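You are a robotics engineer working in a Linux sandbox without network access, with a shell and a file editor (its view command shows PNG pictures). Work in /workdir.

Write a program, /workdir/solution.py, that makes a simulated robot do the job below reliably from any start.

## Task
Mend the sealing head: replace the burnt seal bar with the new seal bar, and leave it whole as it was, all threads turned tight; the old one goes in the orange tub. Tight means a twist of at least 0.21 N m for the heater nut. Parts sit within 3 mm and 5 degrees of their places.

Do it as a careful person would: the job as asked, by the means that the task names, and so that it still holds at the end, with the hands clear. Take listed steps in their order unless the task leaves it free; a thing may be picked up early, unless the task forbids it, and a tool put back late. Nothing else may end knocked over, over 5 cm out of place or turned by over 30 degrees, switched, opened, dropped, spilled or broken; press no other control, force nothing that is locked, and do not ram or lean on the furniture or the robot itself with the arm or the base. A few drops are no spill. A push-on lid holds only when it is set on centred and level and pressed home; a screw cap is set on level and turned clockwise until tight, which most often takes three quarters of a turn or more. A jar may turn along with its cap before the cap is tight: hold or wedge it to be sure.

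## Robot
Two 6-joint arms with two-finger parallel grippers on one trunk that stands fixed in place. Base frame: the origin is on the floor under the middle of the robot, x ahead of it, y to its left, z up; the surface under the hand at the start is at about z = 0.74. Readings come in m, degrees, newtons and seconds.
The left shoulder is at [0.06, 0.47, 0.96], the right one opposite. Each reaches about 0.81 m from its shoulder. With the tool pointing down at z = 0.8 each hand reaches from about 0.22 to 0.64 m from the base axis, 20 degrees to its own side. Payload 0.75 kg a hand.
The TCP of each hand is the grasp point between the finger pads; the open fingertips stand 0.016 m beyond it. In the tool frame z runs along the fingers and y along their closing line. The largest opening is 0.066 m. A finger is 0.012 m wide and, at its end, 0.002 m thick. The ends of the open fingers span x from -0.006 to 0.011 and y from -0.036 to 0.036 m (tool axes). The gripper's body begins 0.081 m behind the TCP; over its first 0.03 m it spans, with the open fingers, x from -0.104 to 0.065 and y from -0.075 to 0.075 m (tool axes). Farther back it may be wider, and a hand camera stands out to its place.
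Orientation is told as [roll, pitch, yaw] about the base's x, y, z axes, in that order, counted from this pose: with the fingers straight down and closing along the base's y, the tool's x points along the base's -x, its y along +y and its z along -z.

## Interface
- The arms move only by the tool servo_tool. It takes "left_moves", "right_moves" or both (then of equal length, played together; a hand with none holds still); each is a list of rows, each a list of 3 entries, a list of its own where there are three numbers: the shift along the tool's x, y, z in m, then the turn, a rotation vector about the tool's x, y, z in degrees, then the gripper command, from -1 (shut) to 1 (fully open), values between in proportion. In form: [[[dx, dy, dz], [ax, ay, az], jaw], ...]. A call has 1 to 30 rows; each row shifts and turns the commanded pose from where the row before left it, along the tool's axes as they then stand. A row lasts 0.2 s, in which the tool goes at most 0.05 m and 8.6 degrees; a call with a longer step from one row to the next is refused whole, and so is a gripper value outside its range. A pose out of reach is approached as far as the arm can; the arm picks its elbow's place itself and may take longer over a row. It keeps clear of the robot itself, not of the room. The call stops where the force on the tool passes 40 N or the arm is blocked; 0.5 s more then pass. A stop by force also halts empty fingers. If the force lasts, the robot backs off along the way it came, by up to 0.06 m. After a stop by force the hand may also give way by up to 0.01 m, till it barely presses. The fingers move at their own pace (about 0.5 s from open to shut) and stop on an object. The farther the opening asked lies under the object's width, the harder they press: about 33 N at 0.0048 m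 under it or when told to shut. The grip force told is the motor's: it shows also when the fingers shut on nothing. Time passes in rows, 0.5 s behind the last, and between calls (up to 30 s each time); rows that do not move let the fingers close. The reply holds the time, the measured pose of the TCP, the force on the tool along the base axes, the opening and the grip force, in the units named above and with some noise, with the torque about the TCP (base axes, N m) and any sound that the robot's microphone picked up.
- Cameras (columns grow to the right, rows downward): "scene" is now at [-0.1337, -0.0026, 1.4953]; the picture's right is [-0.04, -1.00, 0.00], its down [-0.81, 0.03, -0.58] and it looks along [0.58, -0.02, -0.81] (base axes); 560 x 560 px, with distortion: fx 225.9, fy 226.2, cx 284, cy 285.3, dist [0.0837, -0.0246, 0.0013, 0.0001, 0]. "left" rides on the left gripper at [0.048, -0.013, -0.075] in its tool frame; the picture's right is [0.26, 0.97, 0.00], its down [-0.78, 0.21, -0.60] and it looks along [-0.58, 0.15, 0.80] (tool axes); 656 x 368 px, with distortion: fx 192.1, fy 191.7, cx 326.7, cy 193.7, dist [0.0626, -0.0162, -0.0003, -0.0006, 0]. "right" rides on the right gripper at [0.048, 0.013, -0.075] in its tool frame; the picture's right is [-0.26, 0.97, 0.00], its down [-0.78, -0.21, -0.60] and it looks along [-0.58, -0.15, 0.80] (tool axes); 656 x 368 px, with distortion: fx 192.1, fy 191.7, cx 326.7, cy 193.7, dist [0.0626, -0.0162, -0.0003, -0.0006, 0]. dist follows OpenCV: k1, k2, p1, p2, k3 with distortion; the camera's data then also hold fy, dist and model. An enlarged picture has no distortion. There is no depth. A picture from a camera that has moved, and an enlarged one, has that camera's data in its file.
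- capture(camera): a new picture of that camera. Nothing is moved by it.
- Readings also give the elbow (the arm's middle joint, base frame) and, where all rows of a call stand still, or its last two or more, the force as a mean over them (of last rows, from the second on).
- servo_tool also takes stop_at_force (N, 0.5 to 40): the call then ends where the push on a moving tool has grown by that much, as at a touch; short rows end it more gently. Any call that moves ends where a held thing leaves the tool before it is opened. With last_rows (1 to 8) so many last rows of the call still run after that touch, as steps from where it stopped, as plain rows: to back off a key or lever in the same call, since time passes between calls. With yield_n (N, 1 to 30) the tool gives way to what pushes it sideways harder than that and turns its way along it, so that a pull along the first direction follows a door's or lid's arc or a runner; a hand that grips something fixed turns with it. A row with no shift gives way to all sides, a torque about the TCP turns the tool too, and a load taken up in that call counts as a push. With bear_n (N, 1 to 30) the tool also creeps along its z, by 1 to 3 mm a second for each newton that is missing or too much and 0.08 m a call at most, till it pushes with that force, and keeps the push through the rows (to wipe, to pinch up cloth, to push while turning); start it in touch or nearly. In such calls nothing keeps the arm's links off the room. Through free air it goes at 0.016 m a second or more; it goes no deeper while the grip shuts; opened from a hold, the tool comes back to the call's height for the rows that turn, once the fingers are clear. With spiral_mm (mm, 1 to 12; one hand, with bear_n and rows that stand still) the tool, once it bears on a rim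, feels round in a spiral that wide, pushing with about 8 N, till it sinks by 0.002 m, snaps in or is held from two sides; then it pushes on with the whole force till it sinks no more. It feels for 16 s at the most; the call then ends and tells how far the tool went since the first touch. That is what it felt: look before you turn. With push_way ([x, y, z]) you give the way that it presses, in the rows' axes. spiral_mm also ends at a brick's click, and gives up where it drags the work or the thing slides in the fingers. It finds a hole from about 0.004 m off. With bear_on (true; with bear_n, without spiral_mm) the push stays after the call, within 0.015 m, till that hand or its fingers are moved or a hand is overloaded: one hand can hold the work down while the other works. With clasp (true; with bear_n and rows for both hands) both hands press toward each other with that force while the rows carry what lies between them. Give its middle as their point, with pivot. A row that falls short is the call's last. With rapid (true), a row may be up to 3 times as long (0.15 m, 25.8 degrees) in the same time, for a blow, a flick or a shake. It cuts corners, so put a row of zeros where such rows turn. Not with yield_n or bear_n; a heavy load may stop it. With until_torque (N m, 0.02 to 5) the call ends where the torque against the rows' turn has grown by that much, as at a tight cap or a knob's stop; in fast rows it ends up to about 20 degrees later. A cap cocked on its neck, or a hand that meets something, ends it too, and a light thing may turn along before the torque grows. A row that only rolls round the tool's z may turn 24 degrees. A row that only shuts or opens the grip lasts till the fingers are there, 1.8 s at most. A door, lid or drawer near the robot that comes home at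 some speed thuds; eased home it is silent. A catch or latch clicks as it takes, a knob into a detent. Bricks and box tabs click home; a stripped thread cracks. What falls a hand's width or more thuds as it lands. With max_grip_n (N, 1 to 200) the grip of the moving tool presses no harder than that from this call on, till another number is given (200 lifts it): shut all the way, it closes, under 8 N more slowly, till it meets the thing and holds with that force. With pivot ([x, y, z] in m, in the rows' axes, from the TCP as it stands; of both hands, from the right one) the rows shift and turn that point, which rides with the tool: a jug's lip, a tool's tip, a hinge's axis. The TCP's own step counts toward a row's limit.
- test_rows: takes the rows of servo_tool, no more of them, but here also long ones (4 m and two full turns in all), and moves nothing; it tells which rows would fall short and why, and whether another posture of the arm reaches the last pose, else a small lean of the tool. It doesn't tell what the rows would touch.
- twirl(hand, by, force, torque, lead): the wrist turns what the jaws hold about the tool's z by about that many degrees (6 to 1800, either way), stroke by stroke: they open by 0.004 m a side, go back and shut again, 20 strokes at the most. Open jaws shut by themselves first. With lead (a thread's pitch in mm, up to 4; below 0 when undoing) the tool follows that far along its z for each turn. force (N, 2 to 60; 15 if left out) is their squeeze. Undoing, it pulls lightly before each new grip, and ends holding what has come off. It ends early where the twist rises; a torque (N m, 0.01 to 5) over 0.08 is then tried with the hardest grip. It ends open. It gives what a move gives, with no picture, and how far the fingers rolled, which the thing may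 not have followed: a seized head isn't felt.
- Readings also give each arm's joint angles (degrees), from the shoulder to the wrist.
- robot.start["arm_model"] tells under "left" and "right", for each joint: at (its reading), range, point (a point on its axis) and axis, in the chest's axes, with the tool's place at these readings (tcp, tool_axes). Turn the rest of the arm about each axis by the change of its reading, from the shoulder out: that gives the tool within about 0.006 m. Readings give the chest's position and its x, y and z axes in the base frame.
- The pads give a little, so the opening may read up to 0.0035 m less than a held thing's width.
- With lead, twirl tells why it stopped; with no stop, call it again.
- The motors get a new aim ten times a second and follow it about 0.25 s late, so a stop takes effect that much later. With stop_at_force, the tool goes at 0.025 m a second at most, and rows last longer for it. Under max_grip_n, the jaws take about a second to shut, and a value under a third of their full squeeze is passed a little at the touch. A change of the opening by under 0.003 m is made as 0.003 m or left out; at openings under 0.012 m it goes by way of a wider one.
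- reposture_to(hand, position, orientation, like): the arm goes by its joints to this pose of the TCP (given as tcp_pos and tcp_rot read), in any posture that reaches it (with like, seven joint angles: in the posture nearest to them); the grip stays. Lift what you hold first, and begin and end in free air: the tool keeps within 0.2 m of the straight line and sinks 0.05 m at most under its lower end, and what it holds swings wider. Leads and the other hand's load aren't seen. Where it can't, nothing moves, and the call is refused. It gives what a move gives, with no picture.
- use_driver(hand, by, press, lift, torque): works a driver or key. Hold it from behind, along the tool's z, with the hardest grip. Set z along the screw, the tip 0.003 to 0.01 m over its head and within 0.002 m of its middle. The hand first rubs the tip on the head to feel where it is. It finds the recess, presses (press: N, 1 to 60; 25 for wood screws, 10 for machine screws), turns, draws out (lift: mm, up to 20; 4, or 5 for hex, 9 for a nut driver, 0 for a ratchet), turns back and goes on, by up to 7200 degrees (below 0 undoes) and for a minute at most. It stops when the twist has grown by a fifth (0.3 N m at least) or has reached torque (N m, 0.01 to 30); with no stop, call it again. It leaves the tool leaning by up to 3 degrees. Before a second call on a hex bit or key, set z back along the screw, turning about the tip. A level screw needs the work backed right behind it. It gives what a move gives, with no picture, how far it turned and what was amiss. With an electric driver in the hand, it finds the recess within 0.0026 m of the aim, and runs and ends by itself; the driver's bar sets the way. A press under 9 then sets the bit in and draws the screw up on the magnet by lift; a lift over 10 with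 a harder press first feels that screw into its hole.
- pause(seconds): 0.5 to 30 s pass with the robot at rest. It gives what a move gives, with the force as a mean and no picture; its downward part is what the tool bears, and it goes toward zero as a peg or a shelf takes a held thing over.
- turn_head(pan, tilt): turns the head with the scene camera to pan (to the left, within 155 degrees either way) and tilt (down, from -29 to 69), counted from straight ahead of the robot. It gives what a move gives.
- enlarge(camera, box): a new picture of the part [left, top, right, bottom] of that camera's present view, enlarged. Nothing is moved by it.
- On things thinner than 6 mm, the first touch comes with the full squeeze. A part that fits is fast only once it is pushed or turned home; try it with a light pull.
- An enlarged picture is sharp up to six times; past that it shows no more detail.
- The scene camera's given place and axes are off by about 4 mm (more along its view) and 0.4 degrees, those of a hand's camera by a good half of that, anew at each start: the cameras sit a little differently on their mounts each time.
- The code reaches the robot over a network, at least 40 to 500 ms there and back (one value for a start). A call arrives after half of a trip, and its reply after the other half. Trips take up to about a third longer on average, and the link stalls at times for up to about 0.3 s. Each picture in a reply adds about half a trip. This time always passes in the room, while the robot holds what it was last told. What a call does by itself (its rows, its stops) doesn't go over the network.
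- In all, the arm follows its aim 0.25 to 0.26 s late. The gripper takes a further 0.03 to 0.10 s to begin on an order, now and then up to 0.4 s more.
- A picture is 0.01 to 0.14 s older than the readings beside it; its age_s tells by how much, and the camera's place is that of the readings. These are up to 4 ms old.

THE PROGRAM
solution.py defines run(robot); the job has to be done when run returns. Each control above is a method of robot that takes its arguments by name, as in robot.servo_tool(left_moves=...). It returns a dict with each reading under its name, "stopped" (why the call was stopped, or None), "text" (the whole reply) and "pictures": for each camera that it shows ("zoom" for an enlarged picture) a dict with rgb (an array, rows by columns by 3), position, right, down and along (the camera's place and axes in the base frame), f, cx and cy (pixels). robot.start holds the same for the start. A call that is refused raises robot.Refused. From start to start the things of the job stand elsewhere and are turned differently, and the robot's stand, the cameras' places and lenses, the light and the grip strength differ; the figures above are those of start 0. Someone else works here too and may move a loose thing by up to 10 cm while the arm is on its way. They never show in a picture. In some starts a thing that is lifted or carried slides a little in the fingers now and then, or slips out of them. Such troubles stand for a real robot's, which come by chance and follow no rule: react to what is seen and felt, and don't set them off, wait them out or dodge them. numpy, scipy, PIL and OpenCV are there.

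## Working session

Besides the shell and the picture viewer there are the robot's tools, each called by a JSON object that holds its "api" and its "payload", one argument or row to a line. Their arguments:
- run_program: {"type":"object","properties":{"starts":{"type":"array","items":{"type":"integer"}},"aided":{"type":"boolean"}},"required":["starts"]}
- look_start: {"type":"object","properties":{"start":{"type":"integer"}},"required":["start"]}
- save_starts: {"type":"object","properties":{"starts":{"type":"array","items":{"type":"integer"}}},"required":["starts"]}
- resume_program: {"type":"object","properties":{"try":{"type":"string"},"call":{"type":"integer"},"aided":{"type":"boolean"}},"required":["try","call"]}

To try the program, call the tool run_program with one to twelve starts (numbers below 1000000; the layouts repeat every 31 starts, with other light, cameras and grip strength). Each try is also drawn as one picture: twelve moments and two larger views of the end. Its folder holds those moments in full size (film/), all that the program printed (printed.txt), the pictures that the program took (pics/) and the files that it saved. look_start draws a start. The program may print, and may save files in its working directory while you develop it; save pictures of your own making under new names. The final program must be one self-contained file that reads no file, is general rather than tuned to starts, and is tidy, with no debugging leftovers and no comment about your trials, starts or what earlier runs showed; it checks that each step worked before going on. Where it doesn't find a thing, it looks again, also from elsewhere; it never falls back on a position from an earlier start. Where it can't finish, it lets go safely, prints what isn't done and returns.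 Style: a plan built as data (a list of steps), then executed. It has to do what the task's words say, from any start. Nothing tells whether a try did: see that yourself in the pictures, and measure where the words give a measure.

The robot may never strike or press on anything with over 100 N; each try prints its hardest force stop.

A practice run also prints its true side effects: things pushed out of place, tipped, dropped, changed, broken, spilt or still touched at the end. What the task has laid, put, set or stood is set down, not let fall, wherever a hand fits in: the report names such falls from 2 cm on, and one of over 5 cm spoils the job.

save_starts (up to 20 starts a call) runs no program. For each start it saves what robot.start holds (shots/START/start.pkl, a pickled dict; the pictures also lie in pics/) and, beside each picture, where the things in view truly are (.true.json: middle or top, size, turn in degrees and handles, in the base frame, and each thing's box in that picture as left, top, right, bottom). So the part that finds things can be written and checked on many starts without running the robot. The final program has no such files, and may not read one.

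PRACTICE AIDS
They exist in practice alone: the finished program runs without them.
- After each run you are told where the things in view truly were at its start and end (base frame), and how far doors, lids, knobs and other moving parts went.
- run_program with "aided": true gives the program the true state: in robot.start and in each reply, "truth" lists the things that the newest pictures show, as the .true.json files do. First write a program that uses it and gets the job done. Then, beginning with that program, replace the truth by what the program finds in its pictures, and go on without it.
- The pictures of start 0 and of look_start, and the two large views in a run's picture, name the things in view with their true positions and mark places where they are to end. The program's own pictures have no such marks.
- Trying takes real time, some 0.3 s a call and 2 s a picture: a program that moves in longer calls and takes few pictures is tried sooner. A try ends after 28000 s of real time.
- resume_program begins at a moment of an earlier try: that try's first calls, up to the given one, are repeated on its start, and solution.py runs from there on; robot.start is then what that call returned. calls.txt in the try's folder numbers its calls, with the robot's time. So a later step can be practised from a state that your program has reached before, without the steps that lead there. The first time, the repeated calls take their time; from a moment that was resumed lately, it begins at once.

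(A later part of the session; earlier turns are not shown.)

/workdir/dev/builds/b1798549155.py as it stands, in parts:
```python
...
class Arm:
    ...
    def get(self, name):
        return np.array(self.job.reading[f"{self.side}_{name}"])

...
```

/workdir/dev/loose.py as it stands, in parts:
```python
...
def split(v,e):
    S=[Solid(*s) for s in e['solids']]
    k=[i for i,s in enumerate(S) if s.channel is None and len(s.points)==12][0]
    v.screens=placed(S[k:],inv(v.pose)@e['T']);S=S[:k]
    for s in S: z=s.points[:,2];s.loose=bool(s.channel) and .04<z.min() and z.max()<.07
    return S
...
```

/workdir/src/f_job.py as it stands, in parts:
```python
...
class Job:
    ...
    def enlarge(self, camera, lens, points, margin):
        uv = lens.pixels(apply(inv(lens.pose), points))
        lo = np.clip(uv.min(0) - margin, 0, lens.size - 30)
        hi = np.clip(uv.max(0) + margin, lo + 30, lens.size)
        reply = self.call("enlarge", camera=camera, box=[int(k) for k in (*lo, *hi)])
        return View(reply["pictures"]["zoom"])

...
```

```bash
cd /workdir; sed -n 1500,1816p solution.py
```

```text
def twist(job, arm, nut, torque):
    """Turn a nut clockwise till it resists with this torque, or stays firm under slipping fingers.

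    A stroke also ends where the fingers begin to roll off the nut. Return the angle that went easily.
    """
    felt, easy = [0, 0, 0], 0
    for _ in range(4):
        wind_back(job, arm, nut, STROKE / 2)
        arm.grip(0)
        check_width(arm, nut.width, nut.name)
        angle, least = 0, arm.width() - 0.0006
        while angle < STROKE - 20 * DEG and arm.width() > least:
            step = (20 if max(felt[-2:]) < 0.11 else 6) * DEG
            arm.play([((0, 0, 0), (0, 0, step))])
            felt.append(arm.get("wrist_torque")[2])
            angle, easy = angle + step, easy + step * (felt[-1] < FIRM)
            if np.mean(felt[-3:]) > torque or np.count_nonzero(np.array(felt) > FIRM) > 12:
                return easy
        if max(felt[-3:]) > torque:
            return easy
    let_go_of(job, arm, nut)
    raise Setback(f"the {nut.name} does not get tight")


def let_go_of(job, arm, nut):
    """Open the fingers, see how high the nut stands on its stud, and draw the hand back."""
    arm.relax()
    release(arm)
    nut.rise = np.clip(job.look_at_seat(arm, nut)[2, 3], 0, nut.thread)
    arm.move(backed(arm.pose(), 0.025), pace=0.008)


def drag_head(job, goal):
    """Slide the head over the table by its heater block, bearing part of its weight."""
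    block = job.things["heater block"]
    arm = job.nearest_arm(job.head.pose, goal)
    G = grasp_for(arm, [job.seat(block), goal @ pose(block.seat)], block.grip + 0.002, longest=0.57)
    close_in_on_seat(job, arm, block, G)
    job.home, job.charted = job.head.pose if job.home is None else job.home, False
    arm.grip(0)
    check_width(arm, block.width, block.name)
    held, rest = inv(arm.pose()) @ job.head.pose, (goal - job.head.pose)[:2, 3]
    arm.move(goal @ inv(held), pace=0.008, free=False, force=(*13 * rest / norm(rest), 8))
    T = arm.pose() @ held
    job.head.pose = level(*T[:2, 3], TABLE, yaw_of(T))
    arm.relax()
    release(arm)
    arm.move(backed(arm.pose(), 0.05), pace=0.01)
    job.look_at_head(arm, WIDE)


# ---------------------------------------------------------------- steps

def measure_cameras(job):
    """The fingertips in each hand camera's picture show how that camera sits on its mount."""
    for arm in job.arms.values():
        job.stand_back(arm)
        tips = fingertips(arm.width())
        view = arm.view(apply(arm.pose(), np.vstack([solid.points[:4] for solid in tips])), 45)
        view.screens = []
        T, score = best(fit(view, arm.pose(), tips, [0.008] * 3 + [0.004] * 3, start=arm.pose() @ pose(shift))
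                        for shift in product(np.linspace(-0.0075, 0.0075, 4), repeat=3))
        if score < 0.6:
            arm.move(arm.pose() @ level(0, 0, 0, 40 * DEG))       # for another background next time
            raise Trouble(f"the {arm.side} fingertips do not show")
        arm.mount_shift = inv(T) @ arm.pose() @ arm.mount_shift


def clear_workplace(job, bar):
    job.survey()
    job.locate(bar)
    if norm(bar.pose[:2, 3] - WORKPLACE) < 0.16:
        lay_aside(job, fetch(job, bar))


def overreach(job, T):
    """By how much the head at T is too far for easy work.

    Each nut needs one arm upright over it, and the bar needs both; but the arm by the tub may lean.
    """
    nuts = [T @ pose((x, 0, 0)) for x in (-STUD_X, STUD_X)]
    ways = [job.nearest_arm(nut).distance(nut) for nut in nuts] + [job.arms["left"].distance(T)]
    leaning = job.arms["right"].distance(T)
    return max(0, max(ways) - 0.552) + 0.4 * max(0, leaning - 0.552)


def draw_near(job):
    job.survey()
    start, chart = job.head.pose, job.chart
    if overreach(job, start) < 0.015:
        return
    clearance, inland = chart.clearance(job.corners(job.head)), chart.distances(chart.top)
    foot = apply(start, [[x, y, 0] for x in np.linspace(-0.085, 0.085, 9) for y in (-0.048, 0.048)])

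    def cost(T):
        shift = T[:3, 3] - start[:3, 3]
        room = chart.read(clearance, foot + np.linspace(0.2, 1, 9)[:, None, None] * shift).min()
        edge = chart.read(inland, T[None, None, :3, 3]).min()
        lacks = np.maximum(0, [0.015 - room, 0.062 - edge, 0.335 - T[0, 3]])
        return 0.08 * norm(shift) + overreach(job, T) + lacks @ [3, 1.5, 0.3]

    goal = min((level(*(WORKPLACE + [dx, dy]), TABLE, yaw_of(start)) for dx in np.arange(-0.06, 0.06, 0.005)
                for dy in np.arange(-0.05, 0.051, 0.005)), key=cost)
    drag_head(job, goal)
    if overreach(job, job.head.pose) > overreach(job, goal) + 0.02:
        raise Trouble("the head is not yet within reach")


def fetch(job, part, arm=None):
    """Get a part from wherever it is now into this hand, or else the nearer one; return that arm."""
    job.survey()
    if part.fitted:
        arm = arm or job.nearest_arm(job.seat(part))
        pick_from_head(job, arm, part)
        return arm
    job.locate(part)
    nearest = job.nearest_arm(part.pose)
    arm = arm or nearest
    if arm is not nearest and arm.distance(part.pose) > 0.65:
        pick_from_table(job, nearest, part)
        lay_aside(job, nearest, arm)
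        job.survey()
    pick_from_table(job, arm, part)
    return arm


def lay_aside(job, arm, partner=None):
    set_down(job, arm, free_spot(job, arm, partner))


def trace(job, part):
    """Bring the map up to date, and find a part again if it has been lost."""
    job.survey()
    if part.before is not None:
        job.locate(part)


def undo(job, nut):
    if not nut.fitted or nut.rise > nut.thread - 0.002:
        return
    arm = reach_for(job, nut)
    spin(job, arm, nut, 2 * np.pi * ((nut.thread - nut.rise) / PITCH + 1.5))
    let_go_of(job, arm, nut)
    if nut.rise < nut.thread - 0.003:
        raise Trouble(f"the {nut.name} is still on its thread")
    nut.rise = nut.thread


def take_off(job, part):
    if part.thread:
        undo(job, part)
    trace(job, part)
    if part.fitted or job.near_head(part.pose[:3, 3], 0.1 + part.length):
        roomy = job.nearest_arm(job.tub.pose)
        choose = part.fitted and not part.thread and roomy.distance(job.head.pose) < 0.572
        lay_aside(job, fetch(job, part, roomy if choose else None))


def scrap(job, part):
    trace(job, part)
    if not part.fitted and np.all(np.abs((inv(job.tub.pose) @ part.pose)[:3, 3]) < (0.068, 0.048, 0.02)):
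        return
    arm = fetch(job, part, job.nearest_arm(job.tub.pose))
    carry_over(job, arm, handiest(arm, job.tub.pose, stance(arm)))
    job.look_at(arm, job.tub, WIDE)
    set_down(job, arm, handiest(arm, level(*job.tub.pose[:2, 3], TABLE + 0.003, yaw_of(job.tub.pose)), stance(arm)))


def put_on(job, part):
    arm = fetch(job, part, job.nearest_arm(job.seat(part)) if part.thread else None)
    for _ in range(4):
        if not sits_square(arm):
            lay_aside(job, arm)
            arm = fetch(job, part, arm)
    insert(job, arm)
    sits = job.look_at_seat(arm, part)
    if norm(sits[:3, 3] - [0, 0, part.thread]) > 0.003 or norm(rotvec(sits)) > 4 * DEG:
        raise Trouble(f"the {part.name} sits askew")
    part.to_go = RUN_DOWN


def inspect(job, part):
    """From across the head, see that a part sits level and right down in its place."""
    arm = job.nearest_arm(job.head.pose)
    job.make_way_for(arm)
    arm.opening = 0.066
    across = [grip_on(job.head.pose, 0.12, side * np.pi / 2) @ pose((0.02, 0, 0)) for side in (-1, 1)]
    arm.move(at_height(arm.pose(), max(arm.pose()[2, 3], TABLE + 0.12)))
    arm.move(min(across, key=arm.chain.span))
    sits = job.look_at_seat(arm, part)
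    if sits[2, 3] > 0.003 or abs(rotvec(sits)[1]) > 2 * DEG:
        raise Setback(f"the {part.name} does not sit right down")


def run_down(job, nut):
    """Screw a nut down to just over the block, which would rock on the bar under a single nut."""
    arm = reach_for(job, nut)
    spin(job, arm, nut, -nut.to_go)
    let_go_of(job, arm, nut)
    if nut.rise > nut.thread - 0.001:
        raise Setback(f"the {nut.name} does not take its thread")
    if nut.rise > 0.004:
        nut.to_go = 2 * np.pi * (nut.rise - 0.002) / PITCH
        raise Trouble(f"the {nut.name} has not come down")


def level_block(job, nut):
    """Turn a nut till the block rocks up against the other one, and back till it lies flat again."""
    arm = reach_for(job, nut)
    twist(job, arm, nut, SNUG)
    spin(job, arm, nut, 110 * DEG)
    let_go_of(job, arm, nut)


def tighten(job, nut):
    """Turn a nut tight; tell whether it was tight already."""
    arm = reach_for(job, nut)
    easy = twist(job, arm, nut, TIGHT)
    let_go_of(job, arm, nut)
    return easy < 30 * DEG


def try_nuts(job, *nuts):
    if not any(tighten(job, nut) for nut in 2 * nuts):
        raise Trouble("the nuts do not stay tight")
    if max(nut.rise for nut in nuts) > 0.004:
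        raise Setback("a nut has jammed on its way down")


def push_back(job):
    def astray():
        job.survey()
        return 0 if job.home is None else norm(job.head.pose[:2, 3] - job.home[:2, 3])

    if astray() > 0.02:
        drag_head(job, job.home)
    if astray() > 0.03:
        raise Trouble("the head is not yet at its place")


GET_READY = [
    ("measure the hand cameras", measure_cameras),
    ("clear the workplace", clear_workplace, "new bar"),
    ("draw the head between the arms", draw_near),
]
MEND = [
    ("undo the left nut", undo, "left nut"),
    ("take off the left nut", take_off, "left nut"),
    ("undo the right nut", undo, "right nut"),
    ("take off the right nut", take_off, "right nut"),
    ("lift off the heater block", take_off, "heater block"),
    ("put the burnt bar in the tub", scrap, "burnt bar"),
    ("lay in the new bar", put_on, "new bar"),
    ("set the heater block back", put_on, "heater block"),
    ("see that the block lies flat", inspect, "heater block"),
    ("set the right nut on its stud", put_on, "right nut"),
    ("run the right nut down", run_down, "right nut"),
    ("set the left nut on its stud", put_on, "left nut"),
    ("run the left nut down", run_down, "left nut"),
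    ("level the heater block", level_block, "left nut"),
    ("tighten the right nut", tighten, "right nut"),
    ("tighten the left nut", tighten, "left nut"),
    ("try both nuts once more", try_nuts, "right nut", "left nut"),
    ("see that the block still lies flat", inspect, "heater block"),
    ("push the head back to its place", push_back),
]
PLAN = GET_READY + MEND


# ---------------------------------------------------------------- running the plan

def recover(job):
    """After a trouble: note what has slipped out, set down or let go of all else, and get the hands clear."""
    job.charted = False
    for arm in job.arms.values():
        if arm.load and arm.width() < 0.012:
            arm.load = None
        if arm.load:
            arm.gauge = arm.width()
            lay_aside(job, arm)
        elif arm.opening == 0:
            arm.relax()
            release(arm)
        job.stand_back(arm)


def attempt(job, action, *things):
    """Do a step, trying again after a trouble; tell whether it got done."""
    tries = 0
    while tries < 12:
        try:
            if tries:
                recover(job)
                job.survey()
            action(job, *things)
            return True
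        except (Trouble, job.robot.Refused, ValueError, IndexError, cv2.error) as trouble:
            print(f"  trouble: {trouble}")
            tries += 1 + getattr(trouble, "tries", 0)
    return False


def run(robot):
    job, number, setbacks = Job(robot), 0, 0
    while number < len(PLAN) and setbacks < 4:
        words, action, *names = PLAN[number]
        print(words)
        try:
            if not attempt(job, action, *[job.things[name] for name in names]):
                break
            number += 1
        except Setback as setback:
            print(f"  setback: {setback}")
            number, setbacks = len(GET_READY), setbacks + 1
    attempt(job, recover)
    left = [step[0] for step in PLAN[number:]]
    print("Not done: " + "; ".join(left) if left else "The sealing head is mended.")
```

```bash
cd /workdir/runs/063_start155; ls pics | grep -E '^(35[0-9]|36[0-9]|37[0-9]|38[0-9])' | grep -v json | tr '\n' ' '; echo; ls pics | head -8; ls film; cat ../../dev/mont.py
```

```text
354_zoom.png 355_zoom.png 357_zoom.png 358_zoom.png 361_zoom.png 362_zoom.png 365_zoom.png 366_zoom.png 367_zoom.png 370_zoom.png 372_zoom.png 378_zoom.png 381_zoom.png 383_zoom.png 385_zoom.png 389_zoom.png 
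000_left.json
000_left.png
000_right.json
000_right.png
000_scene.json
000_scene.png
003_zoom.json
003_zoom.png
00_0s.png
01_80s.png
02_138s.png
03_291s.png
04_462s.png
05_705s.png
06_986s.png
07_1284s.png
08_1639s.png
09_2282s.png
10_2816s.png
11_3369s.png
import sys
from PIL import Image,ImageDraw
def mont(files,out,cols=3,w=656,h=400,labels=None):
    rows=(len(files)+cols-1)//cols
    W=Image.new('RGB',(cols*w,rows*h))
    for i,f in enumerate(files):
        im=Image.open(f) if isinstance(f,str) else Image.fromarray(f)
        k=min(w/im.width,h/im.height);im=im.resize((int(im.width*k),int(im.height*k)),Image.LANCZOS)
        W.paste(im,((i%cols)*w,(i//cols)*h))
        lab=labels[i] if labels else (f.split('/')[-1] if isinstance(f,str) else str(i))
        ImageDraw.Draw(W).text(((i%cols)*w+3,(i//cols)*h+3),lab,fill=(255,255,0))
    W.save(out)
if __name__=='__main__':
    mont(sys.argv[5:],sys.argv[1],int(sys.argv[2]),int(sys.argv[3]),int(sys.argv[4]))
```

```bash
cd /workdir; sed -n 818,870p solution.py; cat dev/mk.py dev/mkx.py; cat dev/hook.py
```

```text
        board = self.stretches((slope < 0.012) & (self.green < self.top), 0.03)
        self.ground = self.green | board
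        bulk = cv2.dilate(opened(np.pad(self.ground, 51) == 0, 51), disc(5))[51:-51, 51:-51]
        self.lumps = opened((self.ground < self.top) & (bulk == 0), 7) > 0       # small things on open ground

    def stretches(self, mask, area):
        """The pieces of a mask that are larger than this, but for those at the back, where the leaflet stands."""
        _, labels, stats, middles = cv2.connectedComponentsWithStats(opened(mask, 5))
        kept = (stats[:, cv2.CC_STAT_AREA] * self.CELL ** 2 > area) & (self.FAR - middles[:, 1] * self.CELL < 0.6)
        return ((labels > 0) & kept[labels]).astype(np.uint8)

    def distances(self, mask):
        return cv2.distanceTransform(np.pad(mask, 1), cv2.DIST_L2, 5)[1:-1, 1:-1] * self.CELL

    def cells(self, points):
        return ([self.LEFT, self.FAR] - np.asarray(points)[..., 1::-1]) / self.CELL

    def read(self, layer, points):
        return sample(layer, self.cells(points))[..., 0]

    def view_of(self, T):
        return self.views[np.abs(T[1, 3] - self.STRIPS).argmin()]

    def along_rays(self, points, z):
        """The points at height z that the scene camera sees in the same place."""
        eye = self.views[0].pose[:3, 3]
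        return eye + (points - eye) * (z - eye[2]) / (points[..., 2:] - eye[2])

    def blurred(self, mask, width):
        return cv2.GaussianBlur(mask.astype(np.float32), (0, 0), width / self.CELL)

    def cover(self, points):
        """The cells that a thing with these corners hides, with a margin."""
        hull = cv2.convexHull(self.cells(self.along_rays(points, TABLE)).astype(np.int32))
        return cv2.dilate(cv2.fillConvexPoly(np.zeros_like(self.top), hull, 1), disc(13)) > 0

    def patches(self, thing, skipped):
        """For each cell: how much of the thing's colour lies about it; glare may rob a part of its colour."""
        coloured = thing.colour(*cv2.split(self.colour))
        share = self.lumps * (0.5 + 0.5 * coloured) if thing.alone else coloured & (self.ground < self.top)
        return self.blurred(share * ~skipped, thing.patch)

    def changes(self, thing, skipped):
        """For each cell: how much has changed about it since the thing was lost, above all to its colour."""
        changed = opened((norm(self.colour - thing.before) > 0.12) & (self.ground < self.top) & ~skipped, 3)
        return self.blurred(changed * (0.5 + 0.5 * thing.colour(*cv2.split(self.colour))), thing.patch)

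    def refine(self, T, solids):
        """The best pose on the table close to T, and the share of the outline that shows there."""
        T, score = search(self.view_of(T), T, solids, [0.01, 0.01, 0.001, 0.01, 0.01, 0.3], 0.015, SMALL_TWISTS, 2)
        return level(*T[:2, 3], TABLE, yaw_of(T)), score

    def find(self, thing, solids, patches):
import sys,glob,pickle,os,time
sys.path.insert(0,'/workdir/dev')
from hook import build
a=sys.argv[1:]+[None]*3
run=None if a[0] in(None,'-') else a[0];step=int(a[1] or 0);last=int(a[2] or 99)
os.makedirs('/workdir/dev/builds',exist_ok=True);f='/workdir/dev/builds/b%d.py'%time.time();open(f,'w').write(build())
open('/workdir/solution.py','w').write("""import sys;sys.path.insert(0,'/workdir/dev')
from hook import *
exec(compile(open(%r).read(),%r,'exec'))
run0=run
def run(robot): main(globals(),robot,%r,%d,%d)
"""%(f,f,run,step,last))
if run:
    d=sorted(glob.glob(f'/workdir/runs/{run}*'))[0];print('resume',d.split('/')[-1],'call',pickle.load(open(d+'/ck.pkl','rb'))[step][0])
"""mkx.py RUN STEP LAST extra.py : like mk.py, with extra code run after the build"""
import sys,subprocess
print(subprocess.run(['python3','/workdir/dev/mk.py']+sys.argv[1:4],capture_output=True,text=True).stdout,end='')
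s=open('/workdir/solution.py').read()
open('/workdir/solution.py','w').write(s.replace('run0=run\n',open(sys.argv[4]).read()+'\nrun0=run\n'))
"""dev harness: builds the solution from src/, logs calls, replays, draws fits"""
import time,glob,os,sys,pickle,json,numpy as np,cv2
np.set_printoptions(precision=2,suppress=True,linewidth=200)
def build(): return ''.join(open(f).read() for f in sorted(glob.glob('/workdir/src/[a-z]_*.py')))
class Tap:
    def __init__(s,robot,run=None,n=0):
        s.robot=robot;s.Refused=getattr(robot,'Refused',Exception);s.log=[];s.old=[];s.truth={};s.t0=time.time();s.cap=2600;s.views={}
        if run:
            d=sorted(glob.glob(f'/workdir/runs/{run}*'))[0];s.start,L=pickle.load(open(d+'/log.pkl','rb'));s.old=L[:n]
            s.out=sys.stdout
            if robot is not None: sys.stdout=open(os.devnull,'w')
        else: s.start=robot.start
        s.note(s.start)
    def note(s,r):
        seen={}
        for t in r.get('truth',[]):
            if 'centre' in t: seen.setdefault(t['name'],[]).append(t)
        s.truth.update(seen)
    def live(s): return len(s.log)>=len(s.old)
    def __getattr__(s,name):
        def f(**kw):
            i=len(s.log)
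            if i>s.cap or time.time()-s.t0>3600: raise SystemExit('harness limit')
            if i<len(s.old):
                e=s.old[i]
                if i==len(s.old)-1 or e[0]!=name: sys.stdout=s.out
                assert e[0]==name,(i,e[0],name);r=e[2]
                if isinstance(r,str): s.log.append(e);raise s.Refused(r)
            else:
                try: r=getattr(s.robot,name)(**kw)
                except s.Refused as x: s.log.append((name,kw,str(x)));print('REFUSED',name,x);raise
                if r.get('stopped'): print('  felt' if 'spiral_mm' in kw else '  stop',i+1,r['stopped'])
                odd=[k+':'+str(v) for k,v in r.items() if not k.startswith(('left','right','chest','head','stopped','text','time_s','truth','pictures')) and 'times' not in k and 'stops' not in k]
                if odd: print('  felt' if 'spiral_mm' in kw else '  sound',i+1,odd)
            s.log.append((name,kw,r));s.note(r);return r
        return f
    def save(s): pickle.dump((s.start,s.log),open('log.pkl','wb'));pickle.dump(s.views,open('views.pkl','wb'))
def draw(g,view,T,solids,k=1.5):
    im=cv2.resize(view.rgb,None,fx=k,fy=k,interpolation=cv2.INTER_CUBIC)
    for s,P,uv,n,w in g['outline'](view,g['inv'](view.pose)@T,solids,6.):
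        d,st=g['edges'](view.channel(s.channel),uv,n,3)
        for u,a,b in zip(uv,d,st):
            cv2.circle(im,(int((u[0]+.5)*k*16-8),int((u[1]+.5)*k*16-8)),18,(0,0,255) if b>.07 and abs(a)<1.5 else (255,0,255),-1,cv2.LINE_AA,4)
    return im
def watch(g,tap,pics=True):
    old=g['search']
    def search(view,T,solids,*a,**k):
        R,sc=old(view,T,solids,*a,**k);d=g['inv'](T)@R
        print('  fit',len(tap.log),'%.2f'%sc,d[:3,3]*1000,np.degrees(g['rotvec'](d)))
        if pics and tap.live(): cv2.imwrite('v%03d.jpg'%len(tap.log),draw(g,view,R,solids)[...,::-1])
        return R,sc
    g['search']=search
def show(tap,arm,tag='',T=None,g=None):
    r=arm.job.reading;h=arm.side
    e='' if T is None else 'err %s'%(g['gap'](arm.pose(),T)*np.r_[[1000]*3,[57.3]*3])
    print(tag,len(tap.log),'p',arm.pose()[:3,3]*1000,e,'q6',r[h+'_joint angles'][6],'F',r[h+'_contact_force'],'Tz',r[h+'_wrist_torque'][2],'w',r[h+'_grip_width'],r[h+'_grasp_force'])
def tr(tap,*names):
    print('   true',[(n[:10],t['centre'],t['yaw'],t['tilt']) for n in names for t in tap.truth.get(n,[])])

NAMES={'head':'head carrier','tub':'orange tub','heater block':'heater block','burnt bar':'burnt seal bar','new bar':'new seal bar','left nut':'heater nut','right nut':'heater nut'}
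def instrument(g,tap,pics=True):
    """verbose dev prints around the solution's own functions"""
    Job,Arm=g['Job'],g['Arm'];inv=g['inv'];K=np.r_[[1000]*3,[57.3]*3];st={}
    old=g['search']
    def search(view,T,solids,*a,**k):
        R,sc=old(view,T,solids,*a,**k)
        if sc>=st.get('sc',-1) or st.get('view') is not view: st.update(view=view,R=R,sc=sc,solids=solids,T=T)
        return R,sc
    g['search']=search
    def wrap(cls,name,after):
        f=getattr(cls,name)
        def w(self,*a,**k):
            try: return f(self,*a,**k)
            finally: after(self,*a,**k)
        setattr(cls,name,w)
    def fitline(tag):
        d=inv(st['T'])@st['R'];print('  %d %s %.2f'%(len(tap.log),tag,st['sc']),(d[:3,3]*1000).round(1),np.degrees(g['rotvec'](d)).round(1))
        tap.views[len(tap.log)]=dict(tag=tag,cam=st['view'].pose,size=st['view'].size,T=st['T'],R=st['R'],sc=st['sc'],solids=[(s.points,s.channel,s.weight,s.planes is not None) for s in st['solids']],screens=[s.points for s in st['view'].screens])
        if pics and tap.live(): cv2.imwrite('v%03d.jpg'%len(tap.log),draw(g,st['view'],st['R'],st['solids'],1.2)[...,::-1])
    wrap(Job,'look_at',lambda j,a,t,s:fitline('see '+t.name))
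    wrap(Job,'look_at_head',lambda j,a,s,d=None:fitline('see head'))
    wrap(Job,'look_at_seat',lambda j,a,t:(fitline('seat '+t.name+' rise %.1f'%(t.rise*1000)),t.thread and print('      in hand',((inv(a.pose())@st['R'])[:3,3]*1000).round(1))))
    def ld(j,a): fitline('load');print('      held',(a.held[:3,3]*1000).round(1),'tilt %.1f'%(g['tilt_of'](g['pose'](R=g['DOWN'])@a.held)*57.3))
    wrap(Job,'look_at_load',ld)
    ex=Job.examine
    def examine(j,t,place):
        t0=time.time();T,sc=ex(j,t,place)
        print('  %d examine'%len(tap.log),t.name,(place*1000).round(),'support %.0f'%sc,'at',(g['apply'](T,[0,0,t.height/2])*1000).round(),'roll %.0f yaw %.0f'%(g['roll_of'](T)*57.3,g['yaw_of'](T)*57.3),'%.0fs'%(time.time()-t0),'|| true',[([round(1000*c) for c in x['centre']],x['yaw'],x['tilt']) for x in tap.truth.get(NAMES[t.name],[])]);return T,sc
    wl=g['way_it_lies']
    EX=[]
    def way_it_lies(views,thing,spots,faces,taken):
        T,sc=wl(views,thing,spots,faces,taken)
        EX.append(dict(views=[dict(rgb=v.rgb,pose=v.pose,f=v.f,centre=v.centre,screens=[s.points for s in v.screens]) for v in views],name=thing.name,spots=spots,faces=faces,taken=taken,r=(T,sc),truth=dict(tap.truth),call=len(tap.log)));pickle.dump(EX,open('ex.pkl','wb'))
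        if pics: cv2.imwrite('x%03d.jpg'%len(tap.log),np.hstack([cv2.resize(draw(g,v,T,thing.details,1.2),(500,400)) for v in views])[...,::-1])
        return T,sc
    g['way_it_lies']=way_it_lies
    Job.examine=examine
    wrap(Arm,'feel_in',lambda a:print('  %d feel_in'%len(tap.log),(a.pose()[:3,3]*1000).round(1),'F',a.get('contact_force').round()))
    wrap(Job,'locate',lambda j,t:print('  %d locate'%len(tap.log),t.name,st.get('found'),None if t.pose is None else (t.pose[:3,3]*1000).round()))
    fd=g['Survey'].find
    def find(s,*a): r=fd(s,*a);st['found']=[(round(float(x[1]),2),(x[0][:2,3]*1000).round().astype(int).tolist()) for x in sorted(r,key=lambda x:-x[1])[:3]];return r
    g['Survey'].find=find
    def mv(tag):
        def f(a,*r,**k):
            T=[x for x in r if isinstance(x,np.ndarray)][-1]
            print('  %d %s %s'%(len(tap.log),a.side[0],tag+('!' if k.get('free') is False else '')),(a.pose()[:3,3]*1000).round(),'e',(g['gap'](a.pose(),T)*K).round(1),'F',a.get('contact_force').round(),'w',a.width())
        return f
    tw=g['twist']
    def twist(job,arm,nut,torque):
        n=len(tap.log)
        try: a=tw(job,arm,nut,torque);print('      twist angle %.0f'%(a*57.3));return a
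        finally: print('      felt',' '.join('%d'%round(100*r[arm.side+'_wrist_torque'][2]) for nm,kw,r in tap.log[n:] if nm=='servo_tool' and len(kw[arm.side+'_moves'])==1 and kw[arm.side+'_moves'][0][2]==-1 and kw[arm.side+'_moves'][0][1][2]>0),'| grip',arm.get('grasp_force'),[r['sound'] for nm,kw,r in tap.log[n:] if not isinstance(r,str) and r.get('sound')])
    g['twist']=twist
    wrap(Arm,'wiggle',lambda a,*r,**k:print('  %d wiggle'%len(tap.log),(a.pose()[:3,3]*1000).round(1),'F',a.get('contact_force').round()));wrap(Arm,'anchor',lambda a:print('  %d anchor'%len(tap.log),a.side,a.anchored));wrap(Arm,'move',mv('mv'));wrap(Arm,'settle',mv('st'))
    wrap(Arm,'roll',lambda a,to,op,*r,**k:op==0 and print('  %d %s roll'%(len(tap.log),a.side[0]),(a.pose()[:3,3]*1000).round(1),'q6 %.0f'%(a.joints()[5]*57.3),'F',a.get('contact_force').round(),'Tz',a.get('wrist_torque')[2],'w',a.width(),a.job.reading.get('sound','')))
ARM=['command','anchored','opening','offsets','lags','mount','mount_shift','sighted','held','gauge'];THING=['rise','fitted','pose','to_go','lean','before']
def snapshot(job):
    import copy
    return copy.deepcopy(dict(arms={k:({n:getattr(a,n) for n in ARM},a.load and a.load.name) for k,a in job.arms.items()},
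        things={k:{n:v for n,v in vars(t).items() if n in THING or n in('tight','spot')} for k,t in job.things.items()},
        job={n:v for n,v in vars(job).items() if n not in('robot','arms','lens','things','head','tub','chart','charted')}))
def restore(job,S):
    for k,(d,load) in S['arms'].items(): vars(job.arms[k]).update(d);job.arms[k].load=load and job.things[load]
    for k,d in S['things'].items(): vars(job.things[k]).update(d)
    vars(job).update(S['job'])
    for t in job.things.values():
        if t.lean is None: t.lean=np.eye(4)
def main(g,robot,run=None,step=0,last=99,pics=True):
    tap=Tap(robot);C={};plan=list(g['PLAN'])
    if run:
        d=sorted(glob.glob(f'/workdir/runs/{run}*'))[0];C={k:v for k,v in pickle.load(open(d+'/ck.pkl','rb')).items() if k<=step}
        tap.start,L=pickle.load(open(d+'/log.pkl','rb'));tap.log=[(a,b,c if isinstance(c,str) else {k:v for k,v in c.items() if k!='pictures'}) for a,b,c in L[:C[step][0]]]
        init=g['Job'].__init__
        def i2(s,r): init(s,r);restore(s,C[step][1])
        g['Job'].__init__=i2
        plan[step]=(plan[step][0],lambda job,*a,f=plan[step][1]:(job.chart or not any(x.load for x in job.arms.values()) and job.survey(),f(job,*a)),*plan[step][2:])
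    begun=[]
    def tagged(k,action):
        first=[1]
        def f(job,*a):
            if k<step and not begun: return
            begun.append(1)
            if k>last: raise SystemExit
            if first: first.pop();C[k]=(len(tap.log),snapshot(job));print(' [step %d call %d t %s]'%(k,len(tap.log),job.reading['time_s']))
            try: action(job,*a)
            except (ValueError,IndexError,cv2.error):
                import traceback;print('EXC',traceback.format_exc()[-140:].replace('\n',' '));print(traceback.format_exc());raise
            if k==last: C[k+1]=(len(tap.log),snapshot(job));print(' [step %d call %d]'%(k+1,len(tap.log)))
        return f
    g['PLAN'][:]=[(w,tagged(k,a),*n) for k,(w,a,*n) in enumerate(plan)]
    instrument(g,tap,pics)
    import io,traceback
    class Tee:
        def __init__(s): s.f=open('trace.txt','w');s.o=sys.stdout;s.buf=''
        def write(s,t):
            s.f.write(t);s.buf+=t
            while '\n' in s.buf:
                l,s.buf=s.buf.split('\n',1)
                if l.startswith(('  trouble','  setback','Not done','The seal','REFUSED','  stop','EXC','  sound','DROP')): s.o.write('%s [%d:%d]\n'%(l[:150],max(C) if C else 0,len(tap.log)))
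        def flush(s): s.f.flush()
    sys.stdout=tee=Tee()
    try: g['run0'](tap)
    except SystemExit as x: print('  stop harness',x) if x.args else 0
    except Exception: print('EXC',traceback.format_exc()[-140:].replace('\n',' '));print(traceback.format_exc())
    finally: sys.stdout=tee.o;tee.f.close();tap.save();pickle.dump(C,open('ck.pkl','wb'));print('calls',len(tap.log),'real %.0f'%(time.time()-tap.t0))
```

```bash
cd /workdir/runs/063_start155; python3 ../../dev/mont.py /tmp/m.png 4 400 300 pics/{358,361,362,365,366,367,370,372,378,381,383,385}_zoom.png; grep -n enlarge calls.txt | awk '{print $1}' | cut -d: -f1 | awk '{n++; if($1>=340 && $1<=400) printf "%d(#%d) ", $1, n}'; echo; ls pics | grep png | awk '{n++; print n, $0}' | sed -n 120,175p | tr '\n' ' '
```

```text
341(#105) 343(#106) 346(#107) 348(#108) 351(#109) 352(#110) 357(#111) 358(#112) 360(#113) 361(#114) 362(#115) 364(#116) 366(#117) 372(#118) 378(#119) 379(#120) 380(#121) 383(#122) 385(#123) 388(#124) 392(#125) 394(#126) 397(#127) 400(#128) 
120 410_zoom.png 121 416_zoom.png 122 422_zoom.png 123 423_zoom.png 124 424_zoom.png 125 428_zoom.png 126 430_zoom.png 127 433_zoom.png 128 438_zoom.png 129 440_zoom.png 130 443_zoom.png 131 447_zoom.png 132 449_zoom.png 133 451_zoom.png 134 455_zoom.png 135 456_zoom.png 136 458_zoom.png 137 459_zoom.png 138 461_zoom.png 139 462_zoom.png 140 466_zoom.png 141 467_zoom.png 142 469_zoom.png 143 470_zoom.png 144 472_zoom.png 145 473_zoom.png 146 478_zoom.png 147 479_zoom.png 148 481_zoom.png 149 482_zoom.png 150 484_zoom.png 151 485_zoom.png 152 488_zoom.png 153 489_zoom.png 154 492_zoom.png 155 493_zoom.png 156 495_zoom.png 157 496_zoom.png 158 500_zoom.png 159 502_zoom.png 160 504_zoom.png 161 510_zoom.png 162 512_zoom.png 163 514_zoom.png 164 519_zoom.png 165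 521_zoom.png 166 523_zoom.png 167 527_zoom.png 168 529_zoom.png 169 531_zoom.png 170 537_zoom.png 171 539_zoom.png 172 541_zoom.png 173 545_zoom.png 174 547_zoom.png 175 549_zoom.png 
```

View /tmp/m.png

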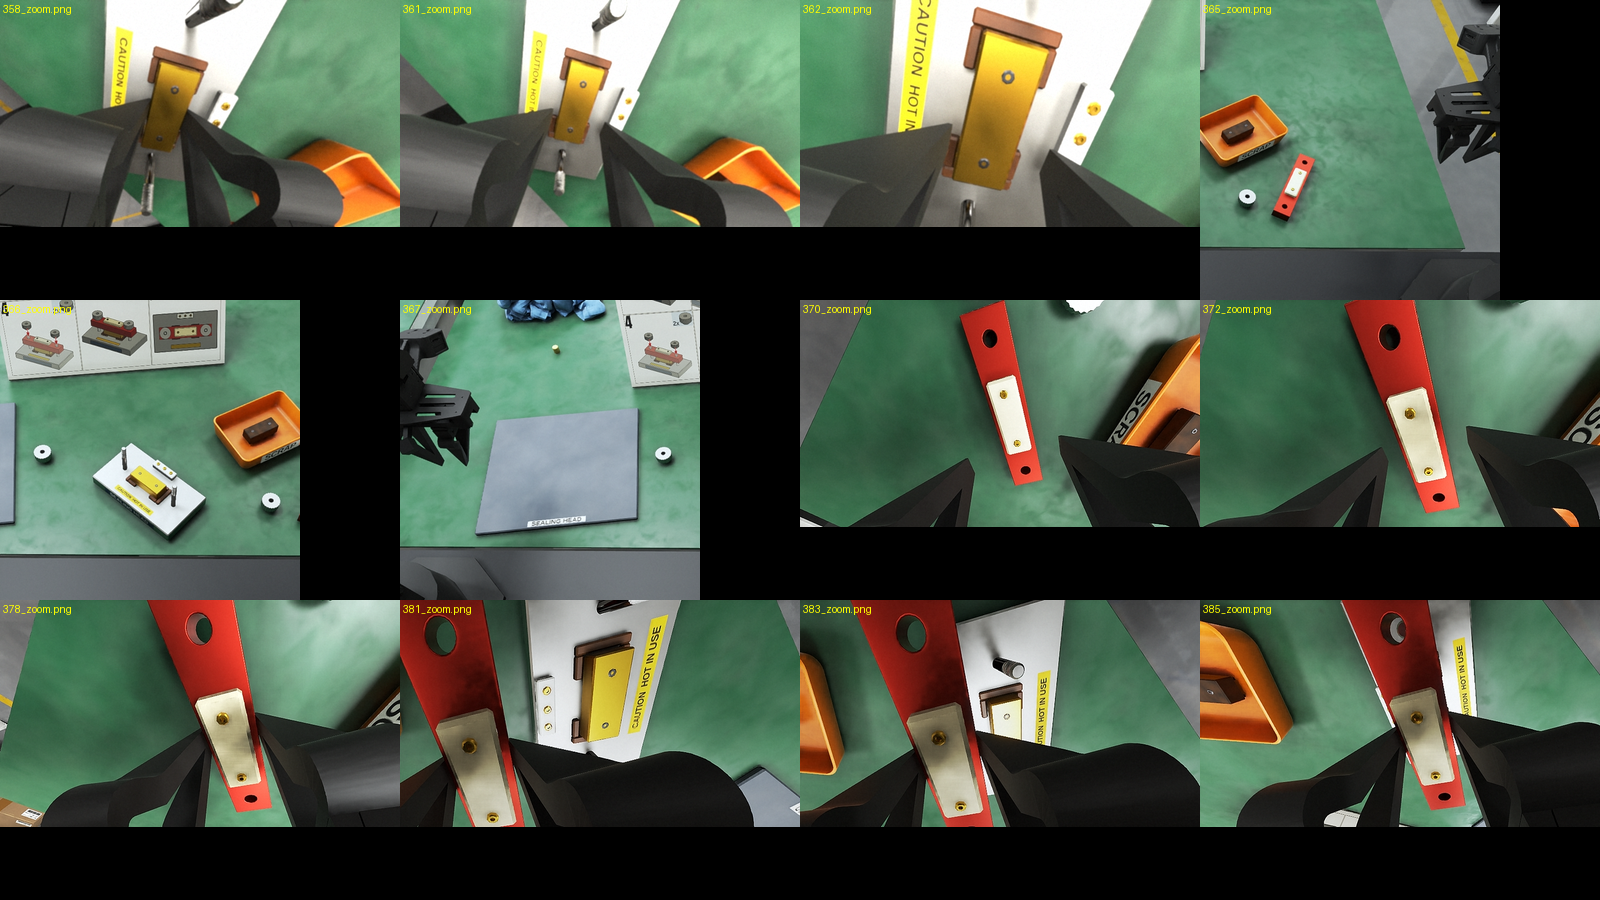

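```bash
cd /workdir/runs/063_start155; python3 ../../dev/mont.py /tmp/m.png 4 400 300 $(ls pics/*.png | sed -n 113,124p)
```

```text
(no output)
```

View /tmp/m.png

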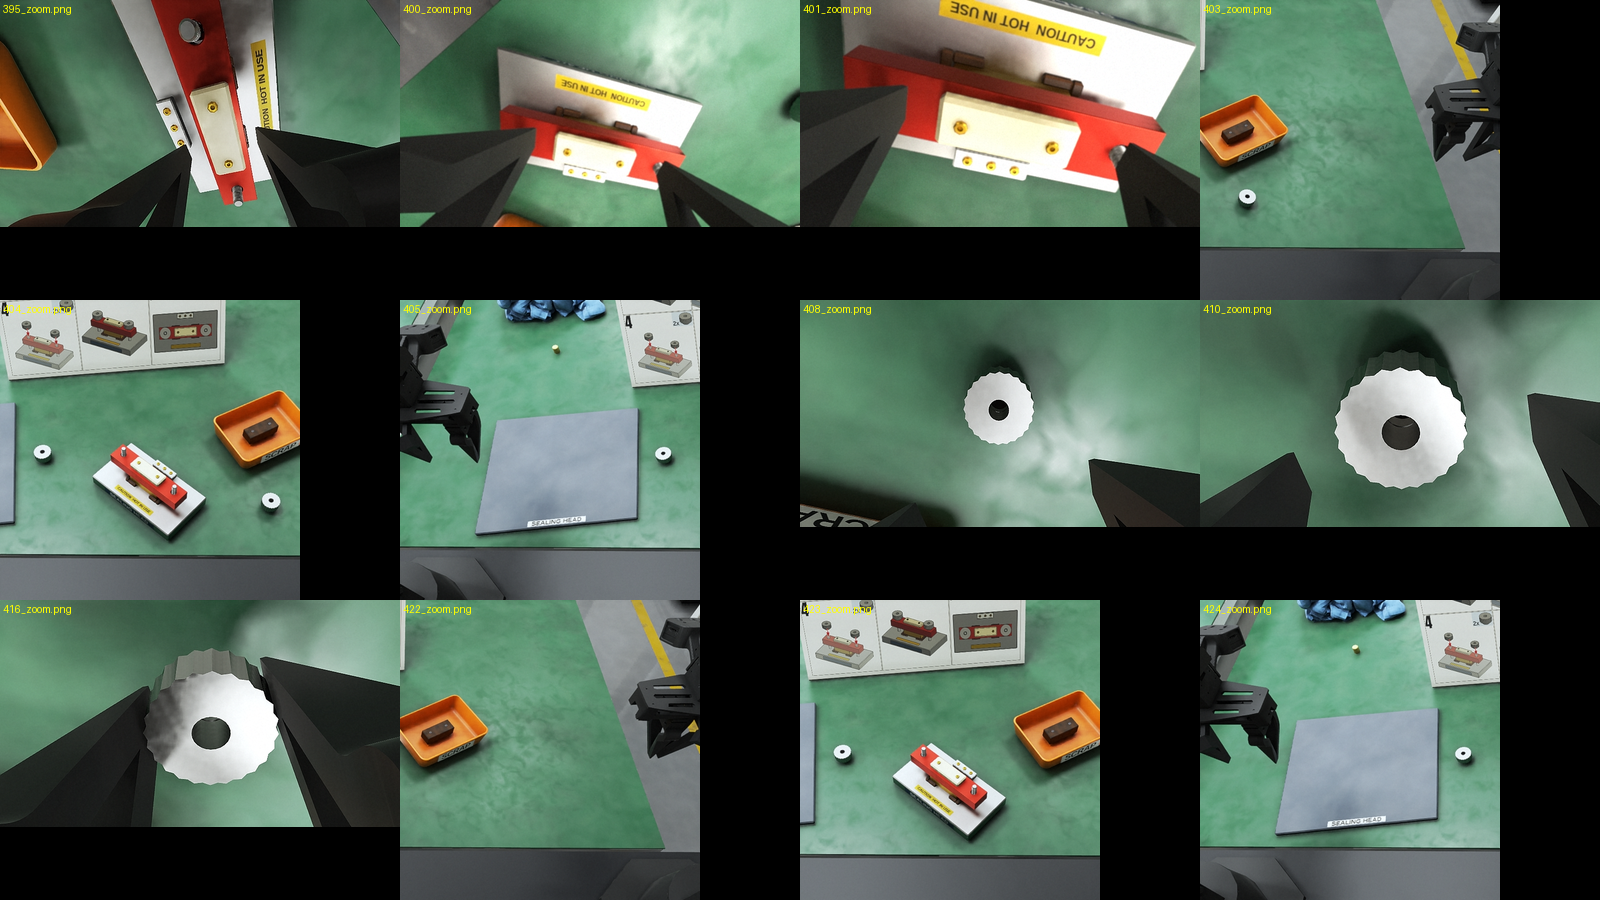

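```bash
cd /workdir; cat > solution.py <<'EOF'
import cv2
def run(robot):
    s = robot.start
    print(s["text"][:1500])
    print(s.get("stopped"))
    for k in range(2):
        r = robot.capture(camera="scene")
        print(r["time_s"] if "time_s" in r else "", [(t["name"], t.get("centre"), t.get("tilt")) for t in r.get("truth", []) if "nut" in t["name"]])
    r = robot.enlarge(camera="scene", box=[230, 200, 400, 330])
    cv2.imwrite("z.png", r["pictures"]["zoom"]["rgb"][..., ::-1])
    r = robot.capture(camera="right")
    cv2.imwrite("r.png", r["pictures"]["right"]["rgb"][..., ::-1])
EOF
```

```text
(no output)
```

{"api": "resume_program", "payload": {
  "try": "063_start155",
  "call": 373,
  "aided": true
}}

```text
start 155: the program ran to its end; ended at 725 s after 4 calls; force stops 0; side effects: none; picture: runs/064_start155/film.png
truly, at the start (base frame, m): head carrier middle [0.444, 0.085, 0.778], turned -135.0 degrees; new seal bar middle [0.374, 0.333, 0.758], turned -7.0 degrees; heater block middle [0.444, 0.085, 0.795], turned -135.0 degrees; heater nut middle [0.482, 0.123, 0.809], turned -135.0 degrees; heater nut middle [0.405, 0.047, 0.809], turned -135.0 degrees; burnt seal bar middle [0.444, 0.085, 0.772], turned -135.0 degrees; orange tub top [0.469, -0.193, 0.743], turned -61.0 degrees; orange tub middle [0.469, -0.193, 0.757], turned -61.0 degrees; repair kit board middle [0.397, 0.381, 0.744], turned -83.0 degrees; leaflet middle [0.72, 0.081, 0.873], turned -84.0 degrees
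truly, at the end (base frame, m): head carrier middle [0.346, 0.008, 0.778], turned -132.0 degrees; new seal bar middle [0.346, 0.009, 0.772], turned -132.0 degrees; heater block middle [0.346, 0.009, 0.795], turned -132.0 degrees; heater nut middle [0.419, 0.192, 0.749], turned 9.0 degrees; heater nut middle [0.115, -0.115, 0.061], turned -9.0 degrees; burnt seal bar middle [0.47, -0.19, 0.754], turned -61.0 degrees; orange tub top [0.469, -0.193, 0.743], turned -61.0 degrees; orange tub middle [0.469, -0.193, 0.757], turned -61.0 degrees; repair kit board middle [0.397, 0.381, 0.744], turned -83.0 degrees; leaflet middle [0.72, 0.081, 0.873], turned -84.0 degrees
time_s: 722.8
left_tcp_pos: [0.2739, 0.4466, 0.949]
left_tcp_rot: [3.3, 0.3, -1.8]
left_contact_force: [-0.6, 0.1, -1.0]
left_wrist_torque: [-0.09, -0.12, -0.02]
left_grip_width: 0.0661
left_grasp_force: 0.0
left_joint angles: [9.3, -22.7, 0.0, 134.6, -3.4, 69.0, 8.7]
left_elbow: [-0.0001, 0.4801, 1.26]
right_tcp_pos: [0.3386, -0.051, 0.8545]
right_tcp_rot: [0.0, -0.3, -32.6]
right_contact_force: [1.0, 1.0, 0.3]
right_wrist_torque: [0.01, 0.08, 0.02]
right_grip_width: 0.0
right_grasp_force: 23.1
right_joint angles: [56.5, 36.1, 0.0, 76.0, -0.3, 67.9, 89.2]
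right_elbow: [0.184, -0.2819, 1.1668]
right joints allow a turn about the tool's z of: [80.0, -260.0]
chest position: [0.0, -0.0, 0.9599]
chest axes: [[1.0, 0.0, 0.0], [0.0, 1.0, 0.0], [0.0, 0.0, 1.0]]
head pan, tilt: [0.3, 60.8]
stopped in row 26 (right hand): the held thing left the tool; the commanded pose is now the measured one
stopped in row 26 (right hand): the held thing left the tool; the commanded pose is now the measured one
 [('heater nut', [0.419, 0.192, 0.749], 0), ('heater nut', [0.316, -0.118, 0.755], 91)]
 [('heater nut', [0.419, 0.192, 0.749], 0), ('heater nut', [0.221, -0.119, 0.751], 90)]
```

```bash
cd /workdir; cp /tmp/solution_063.py solution.py; cat > dev/tl.py <<'EOF'
"""tl.py RUN : timeline of a plain run: gaps between calls that are long"""
import sys,glob
d=sorted(glob.glob(f'/workdir/runs/{sys.argv[1]}*'))[0]
L=[l.split() for l in open(d+'/calls.txt')]
t=[float(l[1]) for l in L]
print([(int(L[i][0]),round(t[i]),round(t[i]-t[i-1])) for i in range(1,len(t)) if t[i]-t[i-1]>15])
print('reposture',[(int(l[0]),l[1]) for l in L if l[3].startswith('repos')])
EOF
for s in 153 156 158 162; do echo $s; python3 dev/tl.py 063_start$s; done
```

```text
153
[(10, 43, 32), (99, 203, 17), (206, 382, 16), (292, 566, 31), (301, 613, 31), (313, 664, 31), (323, 712, 31), (333, 760, 31), (343, 808, 31), (352, 855, 31), (364, 908, 31), (372, 953, 31), (379, 995, 33), (387, 1037, 31), (394, 1083, 37), (403, 1128, 31), (410, 1168, 31), (419, 1215, 31), (429, 1270, 34), (438, 1321, 32), (948, 2104, 16)]
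reposture [(1, '0.9'), (4, '5.9'), (278, '505.8')]
156
[(10, 42, 34), (103, 183, 18), (205, 340, 15), (362, 623, 32), (448, 786, 31), (472, 854, 28), (802, 1281, 17)]
reposture [(1, '0.8'), (4, '4.8'), (350, '563.5'), (403, '681.3'), (464, '807.8'), (593, '1028.0')]
158
[(10, 46, 34), (115, 229, 19), (222, 424, 16), (473, 890, 16), (489, 957, 34), (519, 1017, 17), (770, 1395, 17)]
reposture [(1, '0.9'), (4, '6.2')]
162
[(10, 44, 34), (103, 196, 17), (208, 360, 15), (305, 564, 36), (753, 1175, 16)]
reposture [(1, '0.8'), (4, '5.5'), (357, '643.7')]
```

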